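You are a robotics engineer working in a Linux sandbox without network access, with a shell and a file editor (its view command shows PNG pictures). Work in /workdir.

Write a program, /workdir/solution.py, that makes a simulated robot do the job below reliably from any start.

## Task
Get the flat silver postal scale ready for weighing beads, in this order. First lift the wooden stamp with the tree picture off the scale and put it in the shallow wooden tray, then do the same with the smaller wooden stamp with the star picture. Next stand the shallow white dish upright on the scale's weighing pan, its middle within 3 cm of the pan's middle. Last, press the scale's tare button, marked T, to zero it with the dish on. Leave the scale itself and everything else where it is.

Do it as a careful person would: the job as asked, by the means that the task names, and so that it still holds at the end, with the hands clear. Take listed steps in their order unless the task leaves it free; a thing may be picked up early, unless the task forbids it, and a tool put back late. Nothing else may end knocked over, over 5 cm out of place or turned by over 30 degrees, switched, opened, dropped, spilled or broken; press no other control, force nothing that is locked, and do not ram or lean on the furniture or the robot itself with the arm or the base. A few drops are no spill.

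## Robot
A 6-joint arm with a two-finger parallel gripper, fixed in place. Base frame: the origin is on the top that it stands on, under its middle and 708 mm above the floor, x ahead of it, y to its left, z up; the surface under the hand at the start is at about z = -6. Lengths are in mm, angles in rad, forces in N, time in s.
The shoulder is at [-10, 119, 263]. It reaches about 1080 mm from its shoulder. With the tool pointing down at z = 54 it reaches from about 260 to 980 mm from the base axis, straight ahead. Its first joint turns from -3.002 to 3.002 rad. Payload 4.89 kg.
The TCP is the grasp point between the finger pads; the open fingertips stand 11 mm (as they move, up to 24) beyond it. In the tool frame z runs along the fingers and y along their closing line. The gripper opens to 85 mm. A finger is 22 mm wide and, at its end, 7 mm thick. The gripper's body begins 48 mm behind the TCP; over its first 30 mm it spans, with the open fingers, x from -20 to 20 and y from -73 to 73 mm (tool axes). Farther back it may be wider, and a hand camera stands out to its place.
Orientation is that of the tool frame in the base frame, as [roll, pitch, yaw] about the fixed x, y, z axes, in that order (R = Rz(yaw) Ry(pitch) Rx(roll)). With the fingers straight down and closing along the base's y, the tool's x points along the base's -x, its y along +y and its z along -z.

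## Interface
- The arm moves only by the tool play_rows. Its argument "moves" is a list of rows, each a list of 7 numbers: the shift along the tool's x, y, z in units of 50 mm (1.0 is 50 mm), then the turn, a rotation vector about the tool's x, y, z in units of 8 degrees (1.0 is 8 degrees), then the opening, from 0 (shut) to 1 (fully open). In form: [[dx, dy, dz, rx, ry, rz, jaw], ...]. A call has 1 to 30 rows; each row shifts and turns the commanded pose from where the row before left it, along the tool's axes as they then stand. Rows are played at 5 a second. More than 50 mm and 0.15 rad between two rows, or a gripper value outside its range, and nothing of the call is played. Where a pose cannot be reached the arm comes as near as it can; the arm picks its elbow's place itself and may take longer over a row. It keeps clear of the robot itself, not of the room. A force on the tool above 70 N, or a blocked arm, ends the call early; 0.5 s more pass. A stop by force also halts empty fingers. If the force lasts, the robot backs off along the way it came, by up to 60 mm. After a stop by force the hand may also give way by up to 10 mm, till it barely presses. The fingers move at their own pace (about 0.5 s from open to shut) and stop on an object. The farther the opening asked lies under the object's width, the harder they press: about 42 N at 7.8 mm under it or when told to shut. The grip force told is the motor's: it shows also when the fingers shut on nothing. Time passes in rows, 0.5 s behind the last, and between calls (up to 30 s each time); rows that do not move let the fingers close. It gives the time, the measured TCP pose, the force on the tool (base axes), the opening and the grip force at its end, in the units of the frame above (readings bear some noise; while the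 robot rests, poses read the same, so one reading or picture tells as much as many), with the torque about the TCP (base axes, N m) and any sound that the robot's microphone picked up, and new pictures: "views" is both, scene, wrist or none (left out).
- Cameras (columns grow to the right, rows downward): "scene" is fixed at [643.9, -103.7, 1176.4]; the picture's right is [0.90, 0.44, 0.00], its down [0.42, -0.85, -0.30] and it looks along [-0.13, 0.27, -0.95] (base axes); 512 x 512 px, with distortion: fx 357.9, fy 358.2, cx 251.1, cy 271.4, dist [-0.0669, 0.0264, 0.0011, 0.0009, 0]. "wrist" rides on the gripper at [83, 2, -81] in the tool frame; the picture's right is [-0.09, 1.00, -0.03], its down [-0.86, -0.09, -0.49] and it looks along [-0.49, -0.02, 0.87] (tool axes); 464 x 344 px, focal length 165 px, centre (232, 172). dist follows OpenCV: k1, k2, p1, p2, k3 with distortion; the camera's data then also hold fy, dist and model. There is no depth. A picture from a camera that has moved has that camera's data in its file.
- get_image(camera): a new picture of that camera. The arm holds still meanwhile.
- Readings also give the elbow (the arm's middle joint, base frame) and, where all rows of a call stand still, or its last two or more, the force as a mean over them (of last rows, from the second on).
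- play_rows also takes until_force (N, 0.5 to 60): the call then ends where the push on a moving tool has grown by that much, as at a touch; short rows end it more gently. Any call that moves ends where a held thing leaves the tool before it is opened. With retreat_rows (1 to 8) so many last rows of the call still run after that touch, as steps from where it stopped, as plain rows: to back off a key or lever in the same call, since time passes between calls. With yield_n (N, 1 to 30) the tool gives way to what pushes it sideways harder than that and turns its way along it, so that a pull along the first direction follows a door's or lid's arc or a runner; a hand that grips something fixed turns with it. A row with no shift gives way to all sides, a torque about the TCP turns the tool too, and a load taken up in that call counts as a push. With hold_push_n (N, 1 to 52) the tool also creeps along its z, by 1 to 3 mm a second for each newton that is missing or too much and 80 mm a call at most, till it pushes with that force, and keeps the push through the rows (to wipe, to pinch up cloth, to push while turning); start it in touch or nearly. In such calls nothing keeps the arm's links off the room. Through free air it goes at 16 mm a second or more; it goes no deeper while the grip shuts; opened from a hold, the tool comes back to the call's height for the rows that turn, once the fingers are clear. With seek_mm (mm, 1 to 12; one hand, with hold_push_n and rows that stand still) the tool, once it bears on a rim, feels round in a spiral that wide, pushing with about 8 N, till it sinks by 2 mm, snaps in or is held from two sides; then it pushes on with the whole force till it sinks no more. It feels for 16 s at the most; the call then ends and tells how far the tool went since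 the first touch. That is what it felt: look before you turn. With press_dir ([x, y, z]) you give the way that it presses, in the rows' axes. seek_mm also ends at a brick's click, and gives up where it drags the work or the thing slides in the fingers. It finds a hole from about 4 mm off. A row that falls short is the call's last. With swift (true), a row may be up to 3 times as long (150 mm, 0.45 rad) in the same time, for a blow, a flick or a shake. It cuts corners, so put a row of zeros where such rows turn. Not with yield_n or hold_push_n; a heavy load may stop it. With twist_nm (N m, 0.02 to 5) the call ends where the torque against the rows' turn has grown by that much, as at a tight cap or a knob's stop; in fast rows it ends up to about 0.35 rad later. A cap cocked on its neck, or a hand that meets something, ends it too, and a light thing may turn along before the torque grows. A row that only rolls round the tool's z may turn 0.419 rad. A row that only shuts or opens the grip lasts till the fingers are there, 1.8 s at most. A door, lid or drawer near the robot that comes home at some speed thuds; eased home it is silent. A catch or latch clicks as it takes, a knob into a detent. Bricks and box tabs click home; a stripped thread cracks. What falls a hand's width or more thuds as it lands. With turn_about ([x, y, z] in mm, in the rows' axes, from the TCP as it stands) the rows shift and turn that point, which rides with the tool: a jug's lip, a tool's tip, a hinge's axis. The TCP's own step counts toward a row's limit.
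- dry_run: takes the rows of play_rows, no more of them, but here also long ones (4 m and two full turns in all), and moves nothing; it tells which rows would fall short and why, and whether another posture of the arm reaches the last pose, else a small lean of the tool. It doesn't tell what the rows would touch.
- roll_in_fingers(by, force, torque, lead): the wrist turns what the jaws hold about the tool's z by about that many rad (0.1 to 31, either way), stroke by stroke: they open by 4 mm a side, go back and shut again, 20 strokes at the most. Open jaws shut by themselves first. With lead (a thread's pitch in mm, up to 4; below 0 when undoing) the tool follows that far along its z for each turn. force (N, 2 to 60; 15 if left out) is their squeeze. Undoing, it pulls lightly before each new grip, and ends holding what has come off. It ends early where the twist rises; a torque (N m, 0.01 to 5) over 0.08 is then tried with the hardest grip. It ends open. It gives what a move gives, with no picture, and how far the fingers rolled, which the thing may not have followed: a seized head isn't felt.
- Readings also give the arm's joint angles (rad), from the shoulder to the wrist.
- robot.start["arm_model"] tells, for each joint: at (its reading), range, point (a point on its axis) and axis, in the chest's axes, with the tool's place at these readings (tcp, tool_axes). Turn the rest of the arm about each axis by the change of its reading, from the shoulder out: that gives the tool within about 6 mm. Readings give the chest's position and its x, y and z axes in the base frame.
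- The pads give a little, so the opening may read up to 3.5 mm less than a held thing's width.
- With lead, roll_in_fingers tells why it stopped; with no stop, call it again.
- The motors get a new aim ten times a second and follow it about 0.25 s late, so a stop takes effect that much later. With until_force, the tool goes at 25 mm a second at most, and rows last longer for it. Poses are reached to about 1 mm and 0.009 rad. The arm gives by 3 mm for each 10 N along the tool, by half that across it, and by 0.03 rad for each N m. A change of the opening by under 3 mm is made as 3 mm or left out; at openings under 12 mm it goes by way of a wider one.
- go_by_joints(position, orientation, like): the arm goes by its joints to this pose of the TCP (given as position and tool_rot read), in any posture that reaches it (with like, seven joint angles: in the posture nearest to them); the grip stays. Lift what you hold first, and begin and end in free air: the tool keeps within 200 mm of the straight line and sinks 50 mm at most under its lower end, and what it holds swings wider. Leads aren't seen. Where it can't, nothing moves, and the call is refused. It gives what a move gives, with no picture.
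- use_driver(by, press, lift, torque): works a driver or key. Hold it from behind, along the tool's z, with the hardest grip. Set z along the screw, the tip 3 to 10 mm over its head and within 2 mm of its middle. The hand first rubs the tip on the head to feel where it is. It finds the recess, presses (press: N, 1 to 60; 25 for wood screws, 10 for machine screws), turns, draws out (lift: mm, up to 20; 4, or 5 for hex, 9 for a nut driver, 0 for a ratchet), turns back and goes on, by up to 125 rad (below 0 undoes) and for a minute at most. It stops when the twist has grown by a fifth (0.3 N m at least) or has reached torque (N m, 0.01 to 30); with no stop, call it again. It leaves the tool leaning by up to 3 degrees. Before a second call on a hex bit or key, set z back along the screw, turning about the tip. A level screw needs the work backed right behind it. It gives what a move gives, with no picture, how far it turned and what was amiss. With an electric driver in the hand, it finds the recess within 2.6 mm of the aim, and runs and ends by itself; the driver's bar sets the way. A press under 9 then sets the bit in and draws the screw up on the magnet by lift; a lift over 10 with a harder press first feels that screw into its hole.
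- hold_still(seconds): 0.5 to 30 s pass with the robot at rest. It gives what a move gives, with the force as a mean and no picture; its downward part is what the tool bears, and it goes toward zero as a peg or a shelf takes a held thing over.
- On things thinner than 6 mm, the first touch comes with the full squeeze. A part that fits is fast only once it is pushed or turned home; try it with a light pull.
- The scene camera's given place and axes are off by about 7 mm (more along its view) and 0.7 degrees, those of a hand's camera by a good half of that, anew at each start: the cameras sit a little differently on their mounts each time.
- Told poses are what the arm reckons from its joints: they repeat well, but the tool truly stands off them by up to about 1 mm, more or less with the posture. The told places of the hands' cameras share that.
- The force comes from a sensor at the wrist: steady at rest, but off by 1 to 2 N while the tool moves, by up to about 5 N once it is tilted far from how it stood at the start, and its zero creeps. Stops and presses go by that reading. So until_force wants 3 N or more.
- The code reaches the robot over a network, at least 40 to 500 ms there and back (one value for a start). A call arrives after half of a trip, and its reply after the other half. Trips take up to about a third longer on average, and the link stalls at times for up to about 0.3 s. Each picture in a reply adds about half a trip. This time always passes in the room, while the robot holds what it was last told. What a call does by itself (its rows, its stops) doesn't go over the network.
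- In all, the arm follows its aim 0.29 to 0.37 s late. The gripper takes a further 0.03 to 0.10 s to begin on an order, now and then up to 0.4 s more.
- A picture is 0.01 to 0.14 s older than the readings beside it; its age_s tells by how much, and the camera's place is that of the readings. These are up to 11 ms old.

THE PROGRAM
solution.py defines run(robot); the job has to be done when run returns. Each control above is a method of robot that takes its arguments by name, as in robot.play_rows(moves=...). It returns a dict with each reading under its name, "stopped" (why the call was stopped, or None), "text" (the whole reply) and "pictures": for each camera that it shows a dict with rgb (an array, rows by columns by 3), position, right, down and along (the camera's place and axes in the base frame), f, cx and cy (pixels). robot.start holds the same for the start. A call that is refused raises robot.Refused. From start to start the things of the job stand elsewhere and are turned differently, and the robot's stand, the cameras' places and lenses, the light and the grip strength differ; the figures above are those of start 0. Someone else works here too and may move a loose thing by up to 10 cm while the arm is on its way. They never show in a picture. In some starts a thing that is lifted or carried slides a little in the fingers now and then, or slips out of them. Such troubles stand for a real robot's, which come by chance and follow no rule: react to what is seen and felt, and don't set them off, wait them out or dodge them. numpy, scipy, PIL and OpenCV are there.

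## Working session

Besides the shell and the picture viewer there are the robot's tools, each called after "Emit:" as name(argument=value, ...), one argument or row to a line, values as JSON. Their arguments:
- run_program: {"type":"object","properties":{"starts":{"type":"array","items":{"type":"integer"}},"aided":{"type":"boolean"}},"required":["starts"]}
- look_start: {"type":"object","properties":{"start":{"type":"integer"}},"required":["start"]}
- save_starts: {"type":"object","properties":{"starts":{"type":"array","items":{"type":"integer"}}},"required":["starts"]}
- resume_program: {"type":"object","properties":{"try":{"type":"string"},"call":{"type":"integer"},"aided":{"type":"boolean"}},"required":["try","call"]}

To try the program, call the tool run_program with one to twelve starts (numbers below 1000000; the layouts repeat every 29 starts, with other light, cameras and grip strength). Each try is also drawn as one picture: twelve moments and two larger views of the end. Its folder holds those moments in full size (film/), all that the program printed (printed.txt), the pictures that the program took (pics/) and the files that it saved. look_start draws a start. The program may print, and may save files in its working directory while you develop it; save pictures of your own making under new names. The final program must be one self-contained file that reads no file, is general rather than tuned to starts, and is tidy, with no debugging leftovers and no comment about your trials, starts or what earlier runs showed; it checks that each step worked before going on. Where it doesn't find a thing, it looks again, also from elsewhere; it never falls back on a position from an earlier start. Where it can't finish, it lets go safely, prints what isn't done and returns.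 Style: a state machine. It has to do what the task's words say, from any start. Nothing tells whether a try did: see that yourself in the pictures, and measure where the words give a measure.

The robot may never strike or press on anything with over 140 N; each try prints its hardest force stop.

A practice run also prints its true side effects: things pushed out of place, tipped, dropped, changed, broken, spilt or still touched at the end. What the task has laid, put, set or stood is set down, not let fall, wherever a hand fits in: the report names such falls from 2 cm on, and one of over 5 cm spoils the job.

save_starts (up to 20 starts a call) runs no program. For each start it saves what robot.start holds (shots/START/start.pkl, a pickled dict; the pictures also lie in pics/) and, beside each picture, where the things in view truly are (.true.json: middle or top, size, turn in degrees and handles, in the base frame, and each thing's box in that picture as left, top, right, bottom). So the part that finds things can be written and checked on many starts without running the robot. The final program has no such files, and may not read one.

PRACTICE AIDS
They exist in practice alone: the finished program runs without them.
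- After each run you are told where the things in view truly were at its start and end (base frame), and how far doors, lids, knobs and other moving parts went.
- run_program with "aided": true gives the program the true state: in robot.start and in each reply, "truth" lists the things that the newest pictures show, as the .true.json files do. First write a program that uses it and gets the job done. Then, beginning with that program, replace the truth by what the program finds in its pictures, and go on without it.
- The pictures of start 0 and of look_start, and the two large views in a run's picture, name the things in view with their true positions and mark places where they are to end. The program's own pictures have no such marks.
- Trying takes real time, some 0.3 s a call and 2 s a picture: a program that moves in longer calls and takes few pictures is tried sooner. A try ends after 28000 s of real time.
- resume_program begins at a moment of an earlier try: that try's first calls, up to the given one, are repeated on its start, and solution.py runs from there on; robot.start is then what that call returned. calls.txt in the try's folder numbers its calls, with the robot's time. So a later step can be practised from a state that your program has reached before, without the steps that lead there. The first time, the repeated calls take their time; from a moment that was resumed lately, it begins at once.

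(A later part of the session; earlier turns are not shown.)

```bash
cd /workdir && ls && cat build.sh && wc -l src/* && cat src/p5_job.py
```

```text
__pycache__
build.sh
common.py
dev.py
ed.py
pics
runs
shots
solution.py
src
start0
summ.py
t_a.py
t_cal.py
t_col.py
t_disp.py
t_dry.py
t_fit.py
t_plan.py
t_shape.py
t_spot.py
v
#!/bin/sh
cd /workdir/src; cat p0_head.py p1_geom.py p2_arm.py p3a_view.py p3b_figure.py p3c_things.py p4_plan.py p5_job.py "$@" > ../solution.py; python -m py_compile ../solution.py; wc -l ../solution.py
   62 src/base0.py
   24 src/ex1.py
   44 src/ex2.py
    9 src/ex3.py
   10 src/ex4.py
   17 src/ex5.py
  147 src/old_p4_plan.py
   18 src/p0_head.py
  121 src/p1_geom.py
  180 src/p2_arm.py
   10 src/p3_stub.py
  137 src/p3a_view.py
  210 src/p3b_figure.py
   91 src/p3c_things.py
  151 src/p4_plan.py
  221 src/p5_aided.py
  489 src/p5_job.py
   16 src/p9_drop.py
   55 src/p9_log.py
 2012 total
# --------------------------------------------------------------------------- the job

AHEAD = level(0.0)
USUAL_SIZE = 1.08   # of things against their figures, until the scale is measured
HOVER = 45.0
TRAY_TWIST = 0.3
PRESS_FORCES = (14, 22, 34, 50)
MOST_VISITS = 12    # to any one state


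class State(Enum):
    FIND_SCALE = auto()
    FIND_TRAY = auto()
    FIND_STAMP = auto()
    APPROACH_STAMP = auto()
    PICK_STAMP = auto()
    CARRY_STAMP = auto()
    PLACE_STAMP = auto()
    CHECK_STAMP = auto()
    FIND_DISH = auto()
    APPROACH_DISH = auto()
    PICK_DISH = auto()
    PLACE_DISH = auto()
    CHECK_DISH = auto()
    PRESS_TARE = auto()
    CHECK_ZERO = auto()
    DONE = auto()


class Stuck(Exception):
    """The job can't go on."""


class Slipped(Exception):
    """What the hand held has left it."""


class Job:
    """What is known of the workplace, and one method for each state, which gives the next."""

    def __init__(self, robot):
        self.robot, self.arm = robot, Arm(robot)
        pictures, pose = robot.start["pictures"], self.arm.pose
        self.camera = pose.axes.T @ (pictures["wrist"]["position"] - pose.p)
        self.sight = Rotation.from_euler("y", radians(15)).apply(pose.axes.T @ pictures["wrist"]["along"])
        self.fix = np.zeros(6)
        self.view = View(pictures["wrist"], pose, self.arm.opening)
        self.overviews = [View(pictures["scene"]), self.view]
        self.table, self.size = 0.0, USUAL_SIZE
        self.scale = self.tray = self.dish = None
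        self.stamps, self.placed, self.clutter = [], [], []
        self.hold = self.grasp = self.opening = self.pinch = self.held_width = None
        self.bite = BITES[0]
        self.presses = 0
        self.to_do = ["put the tree stamp in the tray", "put the star stamp in the tray",
                      "stand the dish on the pan", "zero the scale"]

    # ---- moving

    def go(self, pose, opening=None, step=45.0):
        """Move through free air, keeping watch on what the hand holds."""
        for _ in range(2):
            arrived = self.arm.move(pose, opening, step)
            stopped = self.arm.reply["stopped"]
            if not arrived:
                self.arm.wait(1)
            self.check_grip()
            if arrived:
                return
            if stopped:
                raise Stuck(f"the arm was stopped ({stopped})")
        raise Stuck("the arm can't get to where it has to be")

    def check_grip(self):
        if self.held_width and self.arm.opening < 0.4 * self.held_width:
            self.held_width = None
            raise Slipped

    def take(self, least, most):
        """Shut the fingers. True if they hold something of such a width."""
        self.arm.grip(0)
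        if least < self.arm.opening < most:
            self.held_width = self.arm.opening
        return bool(self.held_width)

    def release(self, gap):
        self.arm.grip(self.arm.opening + gap)
        self.held_width = None

    def low_pose(self, place, back, height, lean=STAMP_LEAN):
        """A pose that faces a place from the robot's side, with the wrist kept low."""
        p = at_height(place - self.arm.outward(place) * back, self.table + height)
        return Pose(p, self.arm.straight_heading(p) + TRAY_TWIST, lean)

    def lookout(self, direction, lean):
        """A high pose near the robot, from where the hand camera sees far."""
        return self.low_pose(self.arm.shoulder + 490 * direction, 0, 245, radians(lean))

    @property
    def gate(self):
        """The pose through which the hand comes to the tray and leaves it."""
        return self.low_pose(self.tray.top, 290, 92)

    def leave_tray(self):
        if self.tray and span(self.arm.aim.p - self.tray.top) < 270:
            self.go(self.gate)

    # ---- looking

    def look(self, pose=None):
        if pose:
            self.go(pose)
        picture = self.robot.get_image(camera="wrist")["pictures"]["wrist"]
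        self.view = View(picture, self.arm.pose, self.arm.opening, self.fix)
        return self.view

    def look_down(self, place, distance, twist, lean, aside=0):
        """A view of a place from above, as nearly with this twist and lean (degrees) as can be."""
        self.leave_tray()
        for more in (0, 20, -20, 40, -40, 70, -70, 110, -110, 150):
            heading = bearing(self.arm.outward(place)) + radians(twist + more)
            pose = Pose.bringing(self.camera + self.sight * distance + (0, aside, 0), place,
                                 heading, radians(lean))
            if self.arm.can_go(pose):
                return self.look(pose)
        return self.look()

    def look_at_scale(self, lean):
        twist = np.degrees(self.arm.aim.heading - bearing(self.arm.outward(self.scale.top)))
        self.arm.jaw = FULL_OPENING
        return self.look_down(self.scale.at((0, -8, 0)), 225, twist, lean)

    def scene(self):
        return View(self.robot.get_image(camera="scene")["pictures"]["scene"])

    def peek(self, place):
        """A view of a place from high up, where the hand is clear of whatever stands there."""
        if self.arm.radius(place) < 650:
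            return self.look_down(place, 320, 170, 30)
        return self.look(self.lookout(self.arm.outward(place), 50))

    def measure(self, guess):
        """Look for a thing near a guess from two places; it may lie higher or tilted."""
        if span(guess.top - self.tray.top) > 400:
            views = [self.look_down(guess.top, 220, *way) for way in ((170, 40), (180, 12))]
        else:
            views = [self.look(self.low_pose(guess.top, *way, radians(55)))
                     for way in ((190, 100), (100, 82))]
        found = [locate(replace(guess, top=guess.top + UP * rise), view, 120, rise=6, tilt=0.05)
                 for view in views for rise in (0, 15)]
        found = [refined(thing, views, 8, rise=8, growth=0.01, tilt=0.1) for thing in found]
        return best([thing for thing in found if -6 < thing.box.foot[2] - self.table < 32], guess)

    def search(self, figures, inspect, near, within):
        """Inspect the likeliest places for a thing, and look from elsewhere if it isn't there."""
        for azimuth in (None, -15, 25, -55, 55):
            if azimuth is not None:
                self.leave_tray()
                self.overviews = [self.look(self.lookout(level(radians(azimuth)), 25)), self.scene()]
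            tried = []
            for figure in figures:
                guess = figure.standing(at_height(near, self.table + 5), self.size)
                places = [place for view in self.overviews
                          for place in candidates(guess, view, within, count=8)
                          if place.match > 0.45 and span(place.top - near) < within]
                places.sort(key=lambda place: 0.2 * span(place.top - near) / within - place.match)
                for place in places:
                    if len(tried) < 4 and all(span(place.top - other) > guess.box.width for other in tried):
                        tried.append(place.top)
                        thing = inspect(at_height(place.top, self.table))
                        if thing.sure:
                            return thing
        raise Stuck(f"the {figures[-1].name} is nowhere to be seen")

    def in_tray(self, stamp):
        inside = tray_inside(self.tray)
        return inside.beside(stamp.box.outline(1)).max() < 4 and stamp.box.foot[2] < inside.foot[2] + 7

    def on_pan(self, dish):
        offset = dish.box.foot - self.scale.at(PAN)
        return span(offset) < 18 and abs(offset[2]) < 10

    # ---- the scale and the tray

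    def find_scale(self):
        """Find the scale, view it from all round to correct the hand camera, and measure it."""
        def inspect(place):
            guess = SCALE.standing(place, self.size)
            return locate(guess, self.look_down(guess.top, 320, 15, 25), 130, growth=0.06)

        scale = self.search([TREE, SCALE], inspect, AHEAD * 450, 750)
        views = [self.view] + [self.look_down(scale.top, *way) for way in
                               ((200, 165, 5), (215, 90, 42, 60), (200, 15, 10, -70))]
        self.fix = mount_correction(views, scale.top)
        for view in views:
            view.correct(self.fix)
        scale = refined(scale, views, 12, rise=10, growth=0.05)
        if not scale.sure:
            self.overviews = [self.view, self.scene()]
            return State.FIND_SCALE
        self.scale, self.table, self.size = scale, scale.box.foot[2], scale.size
        self.overviews.append(views[0])
        for figure in (TREE, STAR):
            found = [locate(figure.standing(scale.top, scale.size), view, 120) for view in views[-2:]]
            self.stamps.append(best(found, found[0]))
        return State.FIND_TRAY

    def find_tray(self):
        """Find the tray, measure it from near by, and note what is in and around it."""
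        def face(tray):
            view = self.look(self.low_pose(tray.top, 290, 150, radians(50)))
            return locate(tray, view, 130, growth=0.01)

        def inspect(place):
            tray = locate(TRAY.standing(place, self.size), self.peek(place), 130, growth=0.01)
            return face(tray) if tray.sure else tray

        tray = self.tray and face(self.tray)
        if not (tray and tray.sure):
            tray = self.search([TRAY], inspect, self.scale.top, 1100)
        views = [self.view, self.look(self.low_pose(tray.top, 150, 100, radians(55)))]
        self.tray = refined(tray, views, 6, growth=0.01)
        self.clutter = things_beside(self.tray, views[0])
        self.clutter += [stamp.box for stamp in stamps_in(self.tray, views)]
        self.leave_tray()
        if not self.tray.sure:
            return State.FIND_TRAY
        return State.CARRY_STAMP if self.held_width else State.APPROACH_STAMP

    # ---- the stamps

    def plan_place(self, hold):
        later = [Hold.planned(stamp.box, self.bite) for stamp in self.stamps[1:]]
        obstacles = self.clutter + [stamp.box for stamp in self.placed]
        return plan_tray(self.arm, self.tray, obstacles, [hold] + later)

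    def find_stamp(self):
        """The stamp isn't where it was expected: look for it near by, and then everywhere."""
        def inspect(place):
            return self.measure(figure.standing(place + UP * 3, self.size))

        self.arm.grip(FULL_OPENING)
        figure, place = self.stamps[0].figure, at_height(self.stamps[0].top, self.table)
        stamp = inspect(place)
        if not stamp.sure:
            self.leave_tray()
            self.overviews = [self.view, self.scene()]
            stamp = self.search([figure], inspect, place, 350)
        self.stamps[0] = stamp
        return self.next_stamp() if self.in_tray(stamp) else State.APPROACH_STAMP

    def approach_stamp(self):
        """Hover over the stamp, ready to take it, and see that it is still there."""
        stamp = self.stamps[0]
        if not stamp.sure:
            return State.FIND_STAMP
        button = Box(self.scale.at(BUTTON) + UP * 3, 0.0, 0.0, 0.0, 5.0, 8 * self.size)
        obstacles = [button, self.scale.box, *tray_walls(self.tray), *self.clutter,
                     *(other.box for other in self.stamps[1:] + self.placed)]
        for self.bite in BITES:
            ways = stamp_grasps(self.arm, stamp.box, self.bite, obstacles)
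            way = next((way for way in ways if self.arm.can_go(way[1].shifted(UP * HOVER), way[1])), None)
            if way is None:
                raise Stuck(f"the {stamp.figure.name} is out of reach")
            self.hold, self.grasp, self.opening = way
            if self.plan_place(self.hold)[0] > self.bite / 2:
                break
        self.go(self.grasp.shifted(UP * HOVER), FULL_OPENING)
        self.look()
        self.stamps[1:] = [updated(other, self.view) for other in self.stamps[1:]]
        now = locate(stamp, self.view, 120, growth=0.02)
        if not now.sure:
            return State.FIND_STAMP
        self.stamps[0] = now
        return State.PICK_STAMP if now.shift_from(stamp) < 2.5 else State.APPROACH_STAMP

    def pick_stamp(self):
        arm, stamp, width = self.arm, self.stamps[0], self.hold.box.width
        self.go(self.grasp.shifted(UP * 30), self.opening)
        arm.touch(self.grasp.p - arm.aim.p, 6)
        if arm.pose.p[2] < self.grasp.p[2] + 4:
            now = refined(stamp, [self.look()], 4, growth=0.02)
            if now.sure and now.shift_from(stamp) < 5 and self.take(width - 6, width + 5):
                self.stamps[0], self.hold = now, Hold.seen(now.box, arm.pose)
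                return State.CARRY_STAMP
        arm.grip(self.opening)
        self.go(self.grasp.shifted(UP * HOVER))
        return State.FIND_STAMP

    def carry_stamp(self):
        """Lift the stamp, bring it before the tray, and see that the tray is still there."""
        arm, gate = self.arm, self.gate
        if span(arm.aim.p - self.tray.top) < 270:
            self.go(replace(arm.aim, p=at_height(arm.aim.p, self.table + 68)))
        else:
            self.go(replace(arm.aim, p=at_height(arm.aim.p, gate.p[2])))
        if arm.twist(arm.aim) > 2:
            radius = arm.radius(arm.aim.p)
            p = arm.aim.p + arm.outward(arm.aim.p) * (np.clip(radius, 520, 650) - radius)
            self.go(Pose(p, arm.straight_heading(p) + 1.2, STAMP_LEAN))
        self.go(gate)
        tray = updated(self.tray, self.look())
        if tray.shift_from(self.tray) > 15:
            self.tray = tray
            return State.FIND_TRAY
        return State.PLACE_STAMP

    def stamp_in_hand(self):
        """See how the stamp sits in the fingers now, as it may have slid."""
        pose, stamp = self.arm.pose, self.stamps[0]
        turn = Rotation.from_euler("z", pose.heading)
        guess = replace(stamp, top=pose.p + turn.apply(self.hold.box.top))
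        found = [locate(replace(guess, top=guess.top - UP * sunk), self.view, 20,
                        rise=5, growth=0.0005, tilt=0.1) for sunk in (0, 8)]
        stamp = best(found, guess)
        if stamp.sure:
            self.stamps[0], self.hold = stamp, Hold.seen(stamp.box, pose)

    def place_stamp(self):
        """Hover over a free place in the tray, lower the stamp until it stands, and let go."""
        arm = self.arm
        for _ in range(2):
            self.stamp_in_hand()
            self.placed = [updated(stamp, self.view) for stamp in self.placed]
            room, foot, heading = self.plan_place(self.hold)
            if room < -5:
                raise Stuck("no free place in the tray is within reach")
            pose = self.hold.pose(foot, heading)
            self.look(pose.shifted(UP * 36))
        touched = arm.touch(-UP * 50, 3.5)
        self.check_grip()
        early = arm.pose.p[2] - pose.p[2] > 12
        if touched and not early:
            self.release(RELEASE_GAP + 1)
        self.go(pose.shifted(UP * 36), step=20)
        return State.FIND_TRAY if self.held_width else State.CHECK_STAMP

    def check_stamp(self):
        self.arm.grip(FULL_OPENING)
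        guess = self.stamps[0].figure.standing(
            at_height(self.arm.pose.p, tray_inside(self.tray).foot[2]), self.stamps[0].size)
        stamp = locate(guess, self.look(), 80, rise=3, tilt=0.03)
        self.stamps[0] = stamp if stamp.sure else guess
        return self.next_stamp() if stamp.sure and self.in_tray(stamp) else State.FIND_STAMP

    def next_stamp(self):
        self.placed.append(self.stamps.pop(0))
        self.to_do.pop(0)
        self.leave_tray()
        return State.APPROACH_STAMP if self.stamps else State.FIND_DISH

    # ---- the dish

    def find_dish(self):
        def inspect(place):
            dish = locate(DISH.standing(place, self.size), self.peek(place), 110, rise=3)
            return self.measure(dish) if dish.sure else dish

        self.arm.grip(FULL_OPENING)
        dish = self.dish and self.measure(DISH.standing(at_height(self.dish.top, self.table), self.size))
        if not (dish and dish.sure):
            self.overviews.append(self.scene())
            dish = self.search([DISH], inspect, self.scale.top, 750)
        self.dish = dish if np.hypot(*dish.tilt) > 0.1 else replace(dish, tilt=(0.0, 0.0))
        return State.CHECK_DISH if self.on_pan(dish) else State.APPROACH_DISH

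    def approach_dish(self):
        """Hover over the dish's wall, ready to take it, and see that it is still there."""
        dish = self.dish
        for self.pinch in dish_pinches(self.arm, dish, [MOUNTING_PLATE, self.scale.box]):
            pose = self.pinch.pose(dish)
            if self.arm.can_go(pose.backed(50), pose):
                break
        else:
            raise Stuck("the dish is out of reach")
        self.go(pose.backed(50), DISH_OPENING)
        now = locate(dish, self.look(), 120)
        if not now.sure or now.shift_from(dish) > 8:
            self.dish = now if now.sure else dish
            return State.FIND_DISH
        self.dish = now
        return State.PICK_DISH

    def pick_dish(self):
        arm, dish, pose = self.arm, self.dish, self.pinch.pose(self.dish)
        self.go(pose.backed(28))
        arm.touch(pose.p - arm.aim.p, 6)
        if np.linalg.norm(arm.pose.p - pose.p) < 5 and self.take(2, 12):
            self.go(pose.shifted(UP * 10))
            under_plate = dish.box.length / 2 + 20 - MOUNTING_PLATE.beside(dish.top)
            if under_plate > 0:
                self.go(arm.aim.shifted(level(bearing(self.scale.top - dish.top)) * 1.4 * under_plate))
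            self.go(arm.aim.shifted(UP * 35))
            return State.PLACE_DISH
        arm.grip(DISH_OPENING)
        self.go(pose.backed(50), step=20)
        return State.FIND_DISH

    def place_dish(self):
        """Bring the dish over the pan's middle, lower it until it stands, and let go."""
        arm = self.arm
        goal = DISH.standing(self.scale.at(PAN), self.dish.size)
        poses = [replace(self.pinch, side=side).pose(goal) for side in DISH_SIDES]
        pose = max(poses, key=lambda pose: min(arm.slack(pose.p, pose.axes), 30)
                   - abs(arm.twist(pose) - arm.twist(arm.aim)))
        self.go(pose.shifted(UP * 26))
        arm.touch(-UP * 38, 3.5)
        self.check_grip()
        self.release(20)
        self.go(arm.aim.backed(50), step=20)
        self.dish = goal
        return State.CHECK_DISH

    def check_dish(self):
        views = [self.look_at_scale(lean) for lean in (35, 12)]
        self.scale = updated(self.scale, views[1])
        dish = refined(locate(self.dish, views[1], 100), views, 4, rise=5, tilt=0.05)
        if not (dish.sure and self.on_pan(dish)):
            return State.FIND_DISH
        self.dish, self.to_do = dish, self.to_do[-1:]
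        return State.PRESS_TARE

    # ---- the tare

    def press_tare(self):
        """Press the button with the shut fingers, harder and harder until it clicks."""
        arm = self.arm
        if self.presses == len(PRESS_FORCES):
            raise Stuck("the scale doesn't answer to its tare button")
        for turn in (0, 0.5, -0.5, 1, -1, 2, -2):
            pose = Pose.bringing(low_tip(0), self.scale.at(BUTTON), arm.aim.heading + turn, radians(10))
            if arm.can_go(pose.shifted(UP * 50), pose):
                break
        self.go(pose.shifted(UP * 50), 0)
        self.go(pose.shifted(UP * 5), step=20)
        for force in PRESS_FORCES[self.presses:]:
            arm.press_down(force)
            if arm.reply.get("heard"):
                break
        self.presses += 1
        self.go(pose.shifted(UP * 50))
        return State.CHECK_ZERO

    def check_zero(self):
        self.arm.wait(1.5)
        for lean in (12, 30):
            view = self.look_at_scale(lean)
            self.scale = updated(self.scale, view)
            if not self.on_pan(updated(self.dish, view)):
                return State.CHECK_DISH
            if shows_zero(self.scale, view):
                self.to_do.clear()
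                return State.DONE
        return State.PRESS_TARE

    # ---- trouble

    def after_slip(self):
        """What has slipped out lies somewhere under the hand."""
        if self.stamps:
            self.stamps[0] = replace(self.stamps[0], top=self.arm.pose.p)
            return State.FIND_STAMP
        self.dish = replace(self.dish, top=self.arm.pose.p)
        return State.FIND_DISH

    def let_go(self):
        """Set down whatever the hand holds, right where it is, and lift the hand clear."""
        if self.held_width:
            self.arm.touch(-UP * (self.arm.pose.p[2] - self.table), 3.5)
            self.release(12)
        if self.arm.pose.p[2] < self.table + 66:
            self.arm.move(replace(self.arm.aim, p=at_height(self.arm.aim.p, self.table + 68)), step=20)


def run(robot):
    job, state, visits = Job(robot), State.FIND_SCALE, Counter()
    try:
        while state is not State.DONE:
            visits[state] += 1
            if visits[state] > MOST_VISITS:
                raise Stuck(f"the step {state.name} keeps failing")
            try:
                state = getattr(job, state.name.lower())()
            except Slipped:
                state = job.after_slip()
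        print("The stamps are in the tray, the dish is on the pan and the scale reads zero.")
    except (Stuck, robot.Refused) as trouble:
        print(f"Stopping, as {trouble}. Not done: {'; '.join(job.to_do)}.")
        job.let_go()
```

```bash
cd /workdir && cat src/p0_head.py src/p1_geom.py src/p2_arm.py src/p4_plan.py
```

```text
"""Get a postal scale ready for weighing beads.

A state machine moves the tree stamp and then the star stamp from the scale into the
wooden tray, stands the white dish on the pan and presses the tare button.
Lengths are in mm, angles in rad and forces in N, all in the robot's base frame.
"""
from collections import Counter
from dataclasses import dataclass, replace
from enum import Enum, auto
from itertools import product

import cv2
import numpy as np
from numpy import pi, radians
from scipy import ndimage
from scipy.optimize import least_squares
from scipy.spatial.transform import Rotation

# --------------------------------------------------------------------------- geometry

UP = np.array([0.0, 0.0, 1.0])


def level(angle):
    """The level unit vector(s) in a compass direction."""
    return np.stack([np.cos(angle), np.sin(angle), np.zeros(np.shape(angle))], -1)


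def bearing(v):
    return np.arctan2(v[..., 1], v[..., 0])


def span(v):
    """The length of a vector as seen from above."""
    return np.hypot(v[..., 0], v[..., 1])


def at_height(p, z):
    return np.array([p[0], p[1], z], float)


def wrap(angle, period=2 * pi):
    return (angle + period / 2) % period - period / 2


def unit(v):
    return v / np.maximum(np.linalg.norm(v, axis=-1, keepdims=True), 1e-9)


def dot(a, b):
    return np.sum(a * b, -1)


def hand_axes(heading, lean, roll=0.0):
    """Tool axes: camera side towards heading, fingers leant that way, rolled about x."""
    x = level(heading) * np.cos(lean) + UP * np.sin(lean)
    z = level(heading) * np.sin(lean) - UP * np.cos(lean)
    return np.stack([x, np.cross(z, x), z], -1) @ Rotation.from_euler("x", roll).as_matrix()


@dataclass(frozen=True, eq=False)
class Pose:
    """A pose of the TCP."""
    p: np.ndarray
    heading: float
    lean: float = 0.0
    roll: float = 0.0

    @property
    def axes(self):
        return hand_axes(self.heading, self.lean, self.roll)

    def shifted(self, by):
        return replace(self, p=self.p + by)

    def backed(self, by):
        """Drawn back along the fingers."""
        return self.shifted(-by * self.axes[:, 2])

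    def swung(self, about, angle):
        """Turned about the upright through a point."""
        p = about + Rotation.from_euler("z", angle).apply(self.p - about)
        return replace(self, p=p, heading=self.heading + angle)

    @staticmethod
    def bringing(tool_point, place, heading, lean=0.0, roll=0.0):
        """The pose that brings a point of the tool to a place."""
        return Pose(place - hand_axes(heading, lean, roll) @ tool_point, heading, lean, roll)

    @staticmethod
    def of(p, axes):
        return Pose(np.array(p, float), bearing(axes[:, 0]), np.arcsin(axes[2, 0]),
                    np.arctan2(-axes[2, 1], -axes[2, 2]))


@dataclass(frozen=True, eq=False)
class Box:
    """An upright box: the middle of its top, the direction of its length, and its size."""
    top: np.ndarray
    yaw: float
    length: float
    width: float
    height: float
    rounding: float = 0.0  # added all round

    @property
    def foot(self):
        return self.top - UP * self.height

    def quarter_turned(self, n):
        """The same box, described from another of its sides."""
        length, width = (self.width, self.length) if n % 2 else (self.length, self.width)
        return replace(self, yaw=self.yaw + n * pi / 2, length=length, width=width)

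    def facing(self, heading):
        return self.quarter_turned(round((heading - self.yaw) / (pi / 2)))

    def outline(self, count):
        """So many points along each side of the top, counter-clockwise."""
        a, b = level(self.yaw) * self.length / 2, level(self.yaw + pi / 2) * self.width / 2
        t = np.linspace(-1, 1, count, endpoint=False)[:, None]
        return self.top + np.vstack([a + t * b, b - t * a, -a - t * b, -b + t * a])

    def beside(self, points):
        """How far points lie outside the box as seen from above; negative inside."""
        d = points - self.top
        c, s = np.cos(self.yaw), np.sin(self.yaw)
        a = np.abs(d[..., 0] * c + d[..., 1] * s) - self.length / 2
        b = np.abs(d[..., 1] * c - d[..., 0] * s) - self.width / 2
        return np.where((a > 0) & (b > 0), np.hypot(a, b), np.maximum(a, b)) - self.rounding

    def over(self, points):
        """Room above the top. Heights are known better than places, so it counts triple."""
        return 3 * (points[..., 2] - self.top[..., 2])

    def clearance(self, points):
        return np.maximum(self.beside(points), self.over(points)).min(-1)


# --------------------------------------------------------------------------- the robot

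FULL_OPENING = 85.0
PAD_HALF_WIDTH = 11.0
MOUNTING_PLATE = Box(np.array([-5.0, -42.0, 102.0]), 0.0, 275.0, 345.0, 45.0)


def tip_reach(opening):
    """How far the fingertips stand beyond the TCP; they swing on 57.5 mm links."""
    return np.sqrt(57.5 ** 2 - (opening / 2 - 5.5) ** 2) - 33.0


def low_tip(opening):
    """The tool point between the fingertip corners that are lowest when the hand leans."""
    return np.array([-PAD_HALF_WIDTH, 0.0, tip_reach(opening)])


def finger_points(opening):
    """Tool points on the outer edges of both fingers and their knuckles."""
    edge = [(11, 7 + back / 6, back) for back in np.linspace(0, 36, 7)]
    edge += [(4, 7, 0), (11, 0, 0), (11, 0, 15), (19.5, 2, 39), (19.5, 12, 39), (13.5, 27, 45)]
    return np.array([(sx * x, sy * (opening / 2 + y), tip_reach(opening) - back)
                     for x, y, back in edge for sx in (-1, 1) for sy in (-1, 1)])


def body_points():
    """Tool points around the gripper's body, the hand camera and the wrist."""
    ring = level(np.linspace(0, 2 * pi, 12, endpoint=False))
    links = [(x, y, z) for x in (-20, 20) for y in (-70, -35, 0, 35, 70) for z in (-50, -90)]
    camera = [ring * 28 + (83, 0, z) for z in (-70, -110)]
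    return np.vstack([links, *camera] + [ring * 50 - UP * back for back in range(110, 300, 35)])


def hand_parts(opening):
    """Convex parts of the hand, as tool points, that stand in the hand camera's view."""
    tip, y = tip_reach(opening), opening / 2
    outlines = [[(11, y, tip), (11, y + 7, tip), (11, y, tip - 38), (13, y + 14, tip - 38)],
                [(13, y + 8, tip - 22), (13, y + 33, tip - 48), (13, y + 4, tip - 50)],
                [(20, y + 1, tip - 40), (20, y + 15, tip - 42), (20, 6, -72), (20, 22, -84)],
                [(14, y + 16, tip - 48), (14, y + 33, tip - 48), (20, 45, -92), (20, 75, -92)],
                [(25, 0, -58), (25, 30, -58), (38, 0, -72), (38, 36, -80), (38, 0, -95),
                 (38, 70, -95)]]
    return [np.vstack([np.multiply(outline, (x, side, 1)) for x in (-1, 1)])
            for outline in outlines for side in (-1, 1)]


class Arm:
    """Plays smooth moves between poses and keeps track of the commanded pose."""

    def __init__(self, robot):
        self.robot = robot
        model = robot.start["arm_model"]
        point, axis = np.array(model["point"]), np.array(model["axis"])
        wrist = point[6] + axis[6] * dot(point[5] - point[6], axis[6])
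        links = np.diff([point[1], point[3], point[4], wrist], axis=0)
        self.upper, self.fore, self.knuckle = np.linalg.norm(np.cross(links, axis[1]), axis=1)
        self.sideways = dot(wrist - point[0], axis[1])
        self.hand = np.linalg.norm(model["tcp"] - wrist)
        self.shoulder = point[0] + robot.start["chest position"]
        self.limits = np.delete(model["range"], 2, axis=0)
        self.reply = robot.start
        self.aim = self.pose
        self.jaw = FULL_OPENING

    @property
    def pose(self):
        axes = Rotation.from_euler("xyz", self.reply["tool_rot"]).as_matrix()
        return Pose.of(self.reply["position"], axes)

    @property
    def opening(self):
        return self.reply["gripper_width"]

    def radius(self, p):
        return span(p - self.shoulder)

    def outward(self, p):
        return level(bearing(p - self.shoulder))

    def straight_heading(self, p, roll=0.0):
        """The heading in line with the arm. The last joint's end stops lie to either side."""
        offset = (self.sideways + self.hand * np.sin(roll)) / self.radius(p)
        return bearing(p - self.shoulder) - np.arcsin(np.clip(offset, -1, 1))

    def twist(self, pose):
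        """The heading as counted from the straight one, 0 to 2 pi."""
        return (pose.heading - self.straight_heading(pose.p, pose.roll)) % (2 * pi)

    def slack(self, p, axes):
        """How much reach is left at these poses; negative where the joints can't get there."""
        x, z = axes[..., 0], axes[..., 2]
        wrist = p - self.hand * z - self.shoulder
        swing = bearing(wrist) - np.arcsin(np.minimum(self.sideways / span(wrist), 1))
        ahead, left = level(swing), level(swing + pi / 2)
        knuckle = unit(np.cross(z, left))
        end = wrist - self.knuckle * knuckle
        out, high = dot(end, ahead), end[..., 2]
        bend = np.arccos(np.clip((out ** 2 + high ** 2 - self.upper ** 2 - self.fore ** 2)
                                 / (2 * self.upper * self.fore), -1, 1))
        stoop = np.arctan2(out, high) - np.arctan2(self.fore * np.sin(bend),
                                                   self.upper + self.fore * np.cos(bend))
        joints = np.stack([swing, stoop, np.maximum(bend, 0.2),
                           np.arctan2(knuckle[..., 2], dot(knuckle, ahead)) + stoop + bend,
                           np.arccos(dot(z, left)),
                           np.arctan2(dot(x, np.cross(knuckle, z)), -dot(x, knuckle))], -1)
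        free = (joints > self.limits[:, 0] + 0.04) & (joints < self.limits[:, 1] - 0.04)
        free = free.all(-1) & (out > 150)
        return np.where(free, self.upper + self.fore - 3 - np.hypot(out, high), -100.0)

    def reaches(self, *poses):
        return all(self.slack(pose.p, pose.axes) >= 0 for pose in poses)

    def between(self, a, b, t):
        """A pose on the way from a to b that avoids the base and the last joint's stops."""
        p = a.p + t * (b.p - a.p)
        p += self.outward(p) * max(0, min(self.radius(a.p), self.radius(b.p)) - self.radius(p))
        roll = a.roll + t * (b.roll - a.roll)
        twist = self.twist(a) + t * (self.twist(b) - self.twist(a))
        return Pose(p, self.straight_heading(p, roll) + twist, a.lean + t * (b.lean - a.lean), roll)

    def rows(self, poses):
        return np.array([[*a.axes.T @ (b.p - a.p) / 50,
                          *Rotation.from_matrix(a.axes.T @ b.axes).as_rotvec() / radians(8),
                          self.jaw / FULL_OPENING] for a, b in zip([self.aim, *poses], poses)])

    def can_go(self, *goals):
        """Whether the robot gets to these poses in turn without being in its own way."""
        if not self.reaches(*goals):
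            return False
        poses = [self.between(a, b, t) for a, b in zip([self.aim, *goals], goals)
                 for t in np.linspace(0.1, 1, 10)]
        return "fall short" not in self.robot.dry_run(moves=self.rows(poses).tolist())["text"]

    def play(self, poses, **options):
        """Play one row for each pose. False if the robot stopped or fell short."""
        for first in range(0, len(poses), 30):
            part = poses[first:first + 30]
            self.reply = self.robot.play_rows(moves=self.rows(part).tolist(), **options)
            self.aim, actual = part[-1], self.pose
            missed = np.linalg.norm(actual.p - self.aim.p)
            if Rotation.from_matrix(actual.axes.T @ self.aim.axes).magnitude() > 0.025:
                self.aim = actual
            elif self.reply["stopped"] or missed > 2.5:
                self.aim = replace(self.aim, p=actual.p)
            if self.reply["stopped"] or missed > 8:
                return False
        return True

    def move(self, goal, opening=None, step=45.0):
        """Go to a pose, easing in and out, by at most step mm a row."""
        if opening is not None:
            self.jaw = min(opening, FULL_OPENING)
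        count = int(np.linalg.norm(goal.p - self.aim.p) / step) + 2
        while True:
            pace = np.minimum(np.minimum(np.arange(count), np.arange(count)[::-1]) + 0.5, 2.5)
            poses = [self.between(self.aim, goal, t) for t in np.cumsum(pace) / pace.sum()]
            shift, turn = np.linalg.norm(self.rows(poses)[:, :6].reshape(-1, 2, 3), axis=2).max(0)
            if shift * 50 <= step and turn <= 1.0:
                return self.play(poses + [goal])
            count += 1

    def touch(self, by, force):
        """Shift slowly until the tool meets something. True if it did."""
        count = int(np.linalg.norm(by) / 2.5) + 1
        poses = [self.aim.shifted(by * (i + 1) / count) for i in range(count)]
        return not self.play(poses, until_force=force)

    def press_down(self, force):
        """Creep down onto what is just below, and push on it with this force for a moment."""
        self.play([self.aim] * 6, hold_push_n=force, press_dir=(-self.aim.axes[2]).tolist())
        self.aim = replace(self.aim, p=self.pose.p)

    def grip(self, opening):
        self.jaw = min(opening, FULL_OPENING)
        self.play([self.aim] * 2)

    def wait(self, seconds):
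        self.reply = self.robot.hold_still(seconds=seconds)


# --------------------------------------------------------------------------- planning

STAMP_LEAN = radians(42)  # reaches the tray and keeps the wrist under what hangs above it
TIP_LIFT = 3.5            # of the fingertips over what a stamp stands on
BITES = (26.0, 17.0, 10.0)
RELEASE_GAP = 7.0
DISH_FLARE = radians(24)
DISH_OPENING = 30.0
DISH_SIDES = np.arange(0, 2 * pi, pi / 12)


@dataclass(frozen=True, eq=False)
class Hold:
    """How a stamp sits in the leaning hand: its box, with the TCP as origin and heading 0."""
    box: Box

    @staticmethod
    def planned(stamp, bite):
        """The stamp taken across its width, the fingertips so far in from its near end."""
        foot = hand_axes(0.0, STAMP_LEAN) @ low_tip(stamp.width) - UP * TIP_LIFT
        foot[0] += max(stamp.length / 2 - bite, 0)
        return Hold(replace(stamp, top=foot + UP * stamp.height, yaw=0.0))

    @staticmethod
    def seen(stamp, pose):
        top = Rotation.from_euler("z", -pose.heading).apply(stamp.top - pose.p)
        return Hold(replace(stamp.facing(pose.heading), top=top, yaw=0.0))

    def pose(self, foot, heading):
        """The hand's pose when the stamp stands at foot."""
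        return Pose(self.carry(np.zeros(3), foot, heading), heading, STAMP_LEAN)

    def carry(self, points, foot, heading):
        """Where points that ride with the hand are when the stamp stands at foot."""
        d = points - self.box.foot
        return (foot + d[..., :1] * level(heading) + d[..., 1:2] * level(heading + pi / 2)
                + d[..., 2:] * UP)

    def low_points(self, gap):
        """The stamp's base, and the low parts of the fingers when opened by gap."""
        fingers = finger_points(self.box.width + gap) @ hand_axes(0.0, STAMP_LEAN).T
        return np.vstack([self.box.outline(10) - UP * self.box.height,
                          fingers[fingers[:, 2] < self.box.top[2] + 10]])


def stamp_grasps(arm, stamp, bite, obstacles):
    """Ways to take a stamp, best first, as (hold, pose, opening)."""
    ways = []
    for side in map(stamp.quarter_turned, range(4)):
        hold = Hold.planned(side, bite)
        pose = hold.pose(side.foot, side.yaw)
        if not arm.reaches(pose, pose.shifted(UP * 50)):
            continue
        for gap in (16, 8):
            opening = min(side.width + gap, FULL_OPENING)
            points = pose.p + np.vstack([finger_points(opening), body_points()]) @ pose.axes.T
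            room = min([6.0] + [box.clearance(points) for box in obstacles])
            merit = 4 * room + gap / 2 - 2 * abs(arm.twist(pose) - 1) - side.width / 4
            ways.append((merit, hold, pose, opening))
    return [way[1:] for way in sorted(ways, key=lambda way: -way[0])]


def plan_tray(arm, tray, obstacles, holds):
    """Find where to set stamps down in the tray, one after the other, with the most room.

    Gives the least clearance, and the foot and heading of the first stamp.
    """
    random = np.random.default_rng(0)
    inside = tray_inside(tray)
    floor = inside.foot[2]
    body = body_points() @ hand_axes(0.0, STAMP_LEAN).T

    def stand(spots):
        foot = np.insert(spots[:, None, :2], 2, floor, axis=2)
        return foot, arm.straight_heading(foot) + spots[:, 2:]

    def room_alone(hold, spots):
        foot, heading = stand(spots)
        slack = arm.slack(hold.carry(np.zeros(3), foot, heading),
                          hand_axes(heading, STAMP_LEAN))[:, 0]
        points = hold.carry(hold.low_points(RELEASE_GAP), foot, heading)
        room = np.maximum(-inside.beside(points), inside.over(points)).min(-1)
        for box in obstacles:
            room = np.minimum(room, box.clearance(points))
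            if box.top[2] > floor + 40:
                room = np.minimum(room, box.clearance(hold.carry(body, foot, heading)))
        return np.minimum(room, np.where(slack < 1, slack - 30, 6 + slack))

    def room_together(plans):
        rooms = [room_alone(hold, plans[:, i]) for i, hold in enumerate(holds)]
        if len(holds) > 1:
            foot, heading = stand(plans[:, 0])
            first = replace(holds[0].box, top=foot + UP * holds[0].box.height, yaw=heading)
            rooms.append(first.clearance(
                holds[1].carry(holds[1].low_points(RELEASE_GAP), *stand(plans[:, 1]))))
        return np.minimum(rooms, 20)

    def scatter(hold):
        a, b, twist = random.uniform((-0.45, -0.45, 0.18), (0.45, 0.45, 1.2), (3000, 3)).T
        places = (inside.top + np.outer(a * inside.length, level(inside.yaw))
                  + np.outer(b * inside.width, level(inside.yaw + pi / 2)))
        spots = np.column_stack([places[:, :2], twist])
        room = np.minimum(room_alone(hold, spots), 15)
        return random.choice(spots[np.argsort(-room, kind="stable")[:150]], 1500)

    plans = np.stack([scatter(hold) for hold in holds], 1)
    for spread in (8, 6, 4, 3, 2, 1.5, 1, 0):
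        rooms = room_together(plans)
        merit = rooms.min(0) + 0.05 * rooms.mean(0) - np.abs(plans[..., 2] - 0.3).sum(1)
        order = np.argsort(-merit)[:40]
        best, room = plans[order], rooms.min(0)[order[0]]
        noise = random.normal(size=(12, *best.shape)) * spread * (1, 1, 0.02)
        plans = np.vstack([best, *(best + noise)])
        plans[..., 2] = np.clip(plans[..., 2], 0.18, 1.2)
    foot, heading = stand(best[:1, 0])
    return room, foot[0, 0], heading[0, 0]


@dataclass(frozen=True)
class Pinch:
    """A way to hold the dish by its wall."""
    side: float    # of the dish
    facing: int    # which way along the rim the camera faces, 1 or -1
    slant: float   # of the fingers along the wall

    def pose(self, dish):
        depth = 0.5 * dish.box.height - 4 * abs(self.slant)
        tips = level(self.side) * (dish.box.length / 2 - 3.5 - depth * np.tan(DISH_FLARE))
        axes = (hand_axes(self.side + self.facing * pi / 2, 0.0, self.facing * DISH_FLARE)
                @ Rotation.from_euler("y", self.slant).as_matrix())
        return Pose.of(dish.top + dish.axes @ (tips - UP * depth), dish.axes @ axes).backed(tip_reach(6))


def dish_pinches(arm, dish, obstacles):
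    """Ways to take the dish, best first."""
    hand = np.vstack([finger_points(DISH_OPENING), body_points()])
    ways = []
    for way in product(DISH_SIDES, (1, -1), (0.25, 0.5, -0.25)):
        pinch = Pinch(*way)
        pose = pinch.pose(dish)
        if arm.reaches(pose, pose.backed(50)):
            points = pose.p + hand @ pose.axes.T
            room = min([12.0] + [box.clearance(points) for box in obstacles])
            from_plate = np.hypot(np.maximum(MOUNTING_PLATE.beside(points), 0),
                                  np.maximum(points[:, 2] - MOUNTING_PLATE.top[2], 0)).min()
            ways.append((3 * room + min(from_plate, 70) - 20 * abs(pinch.slant - 0.25)
                         - abs(arm.radius(pose.backed(arm.hand).p) - 520) / 15
                         - 3 * abs(arm.twist(pose) - pi) + pose.p[2] - dish.top[2], pinch))
    return [pinch for _, pinch in sorted(ways, key=lambda way: -way[0])]
```

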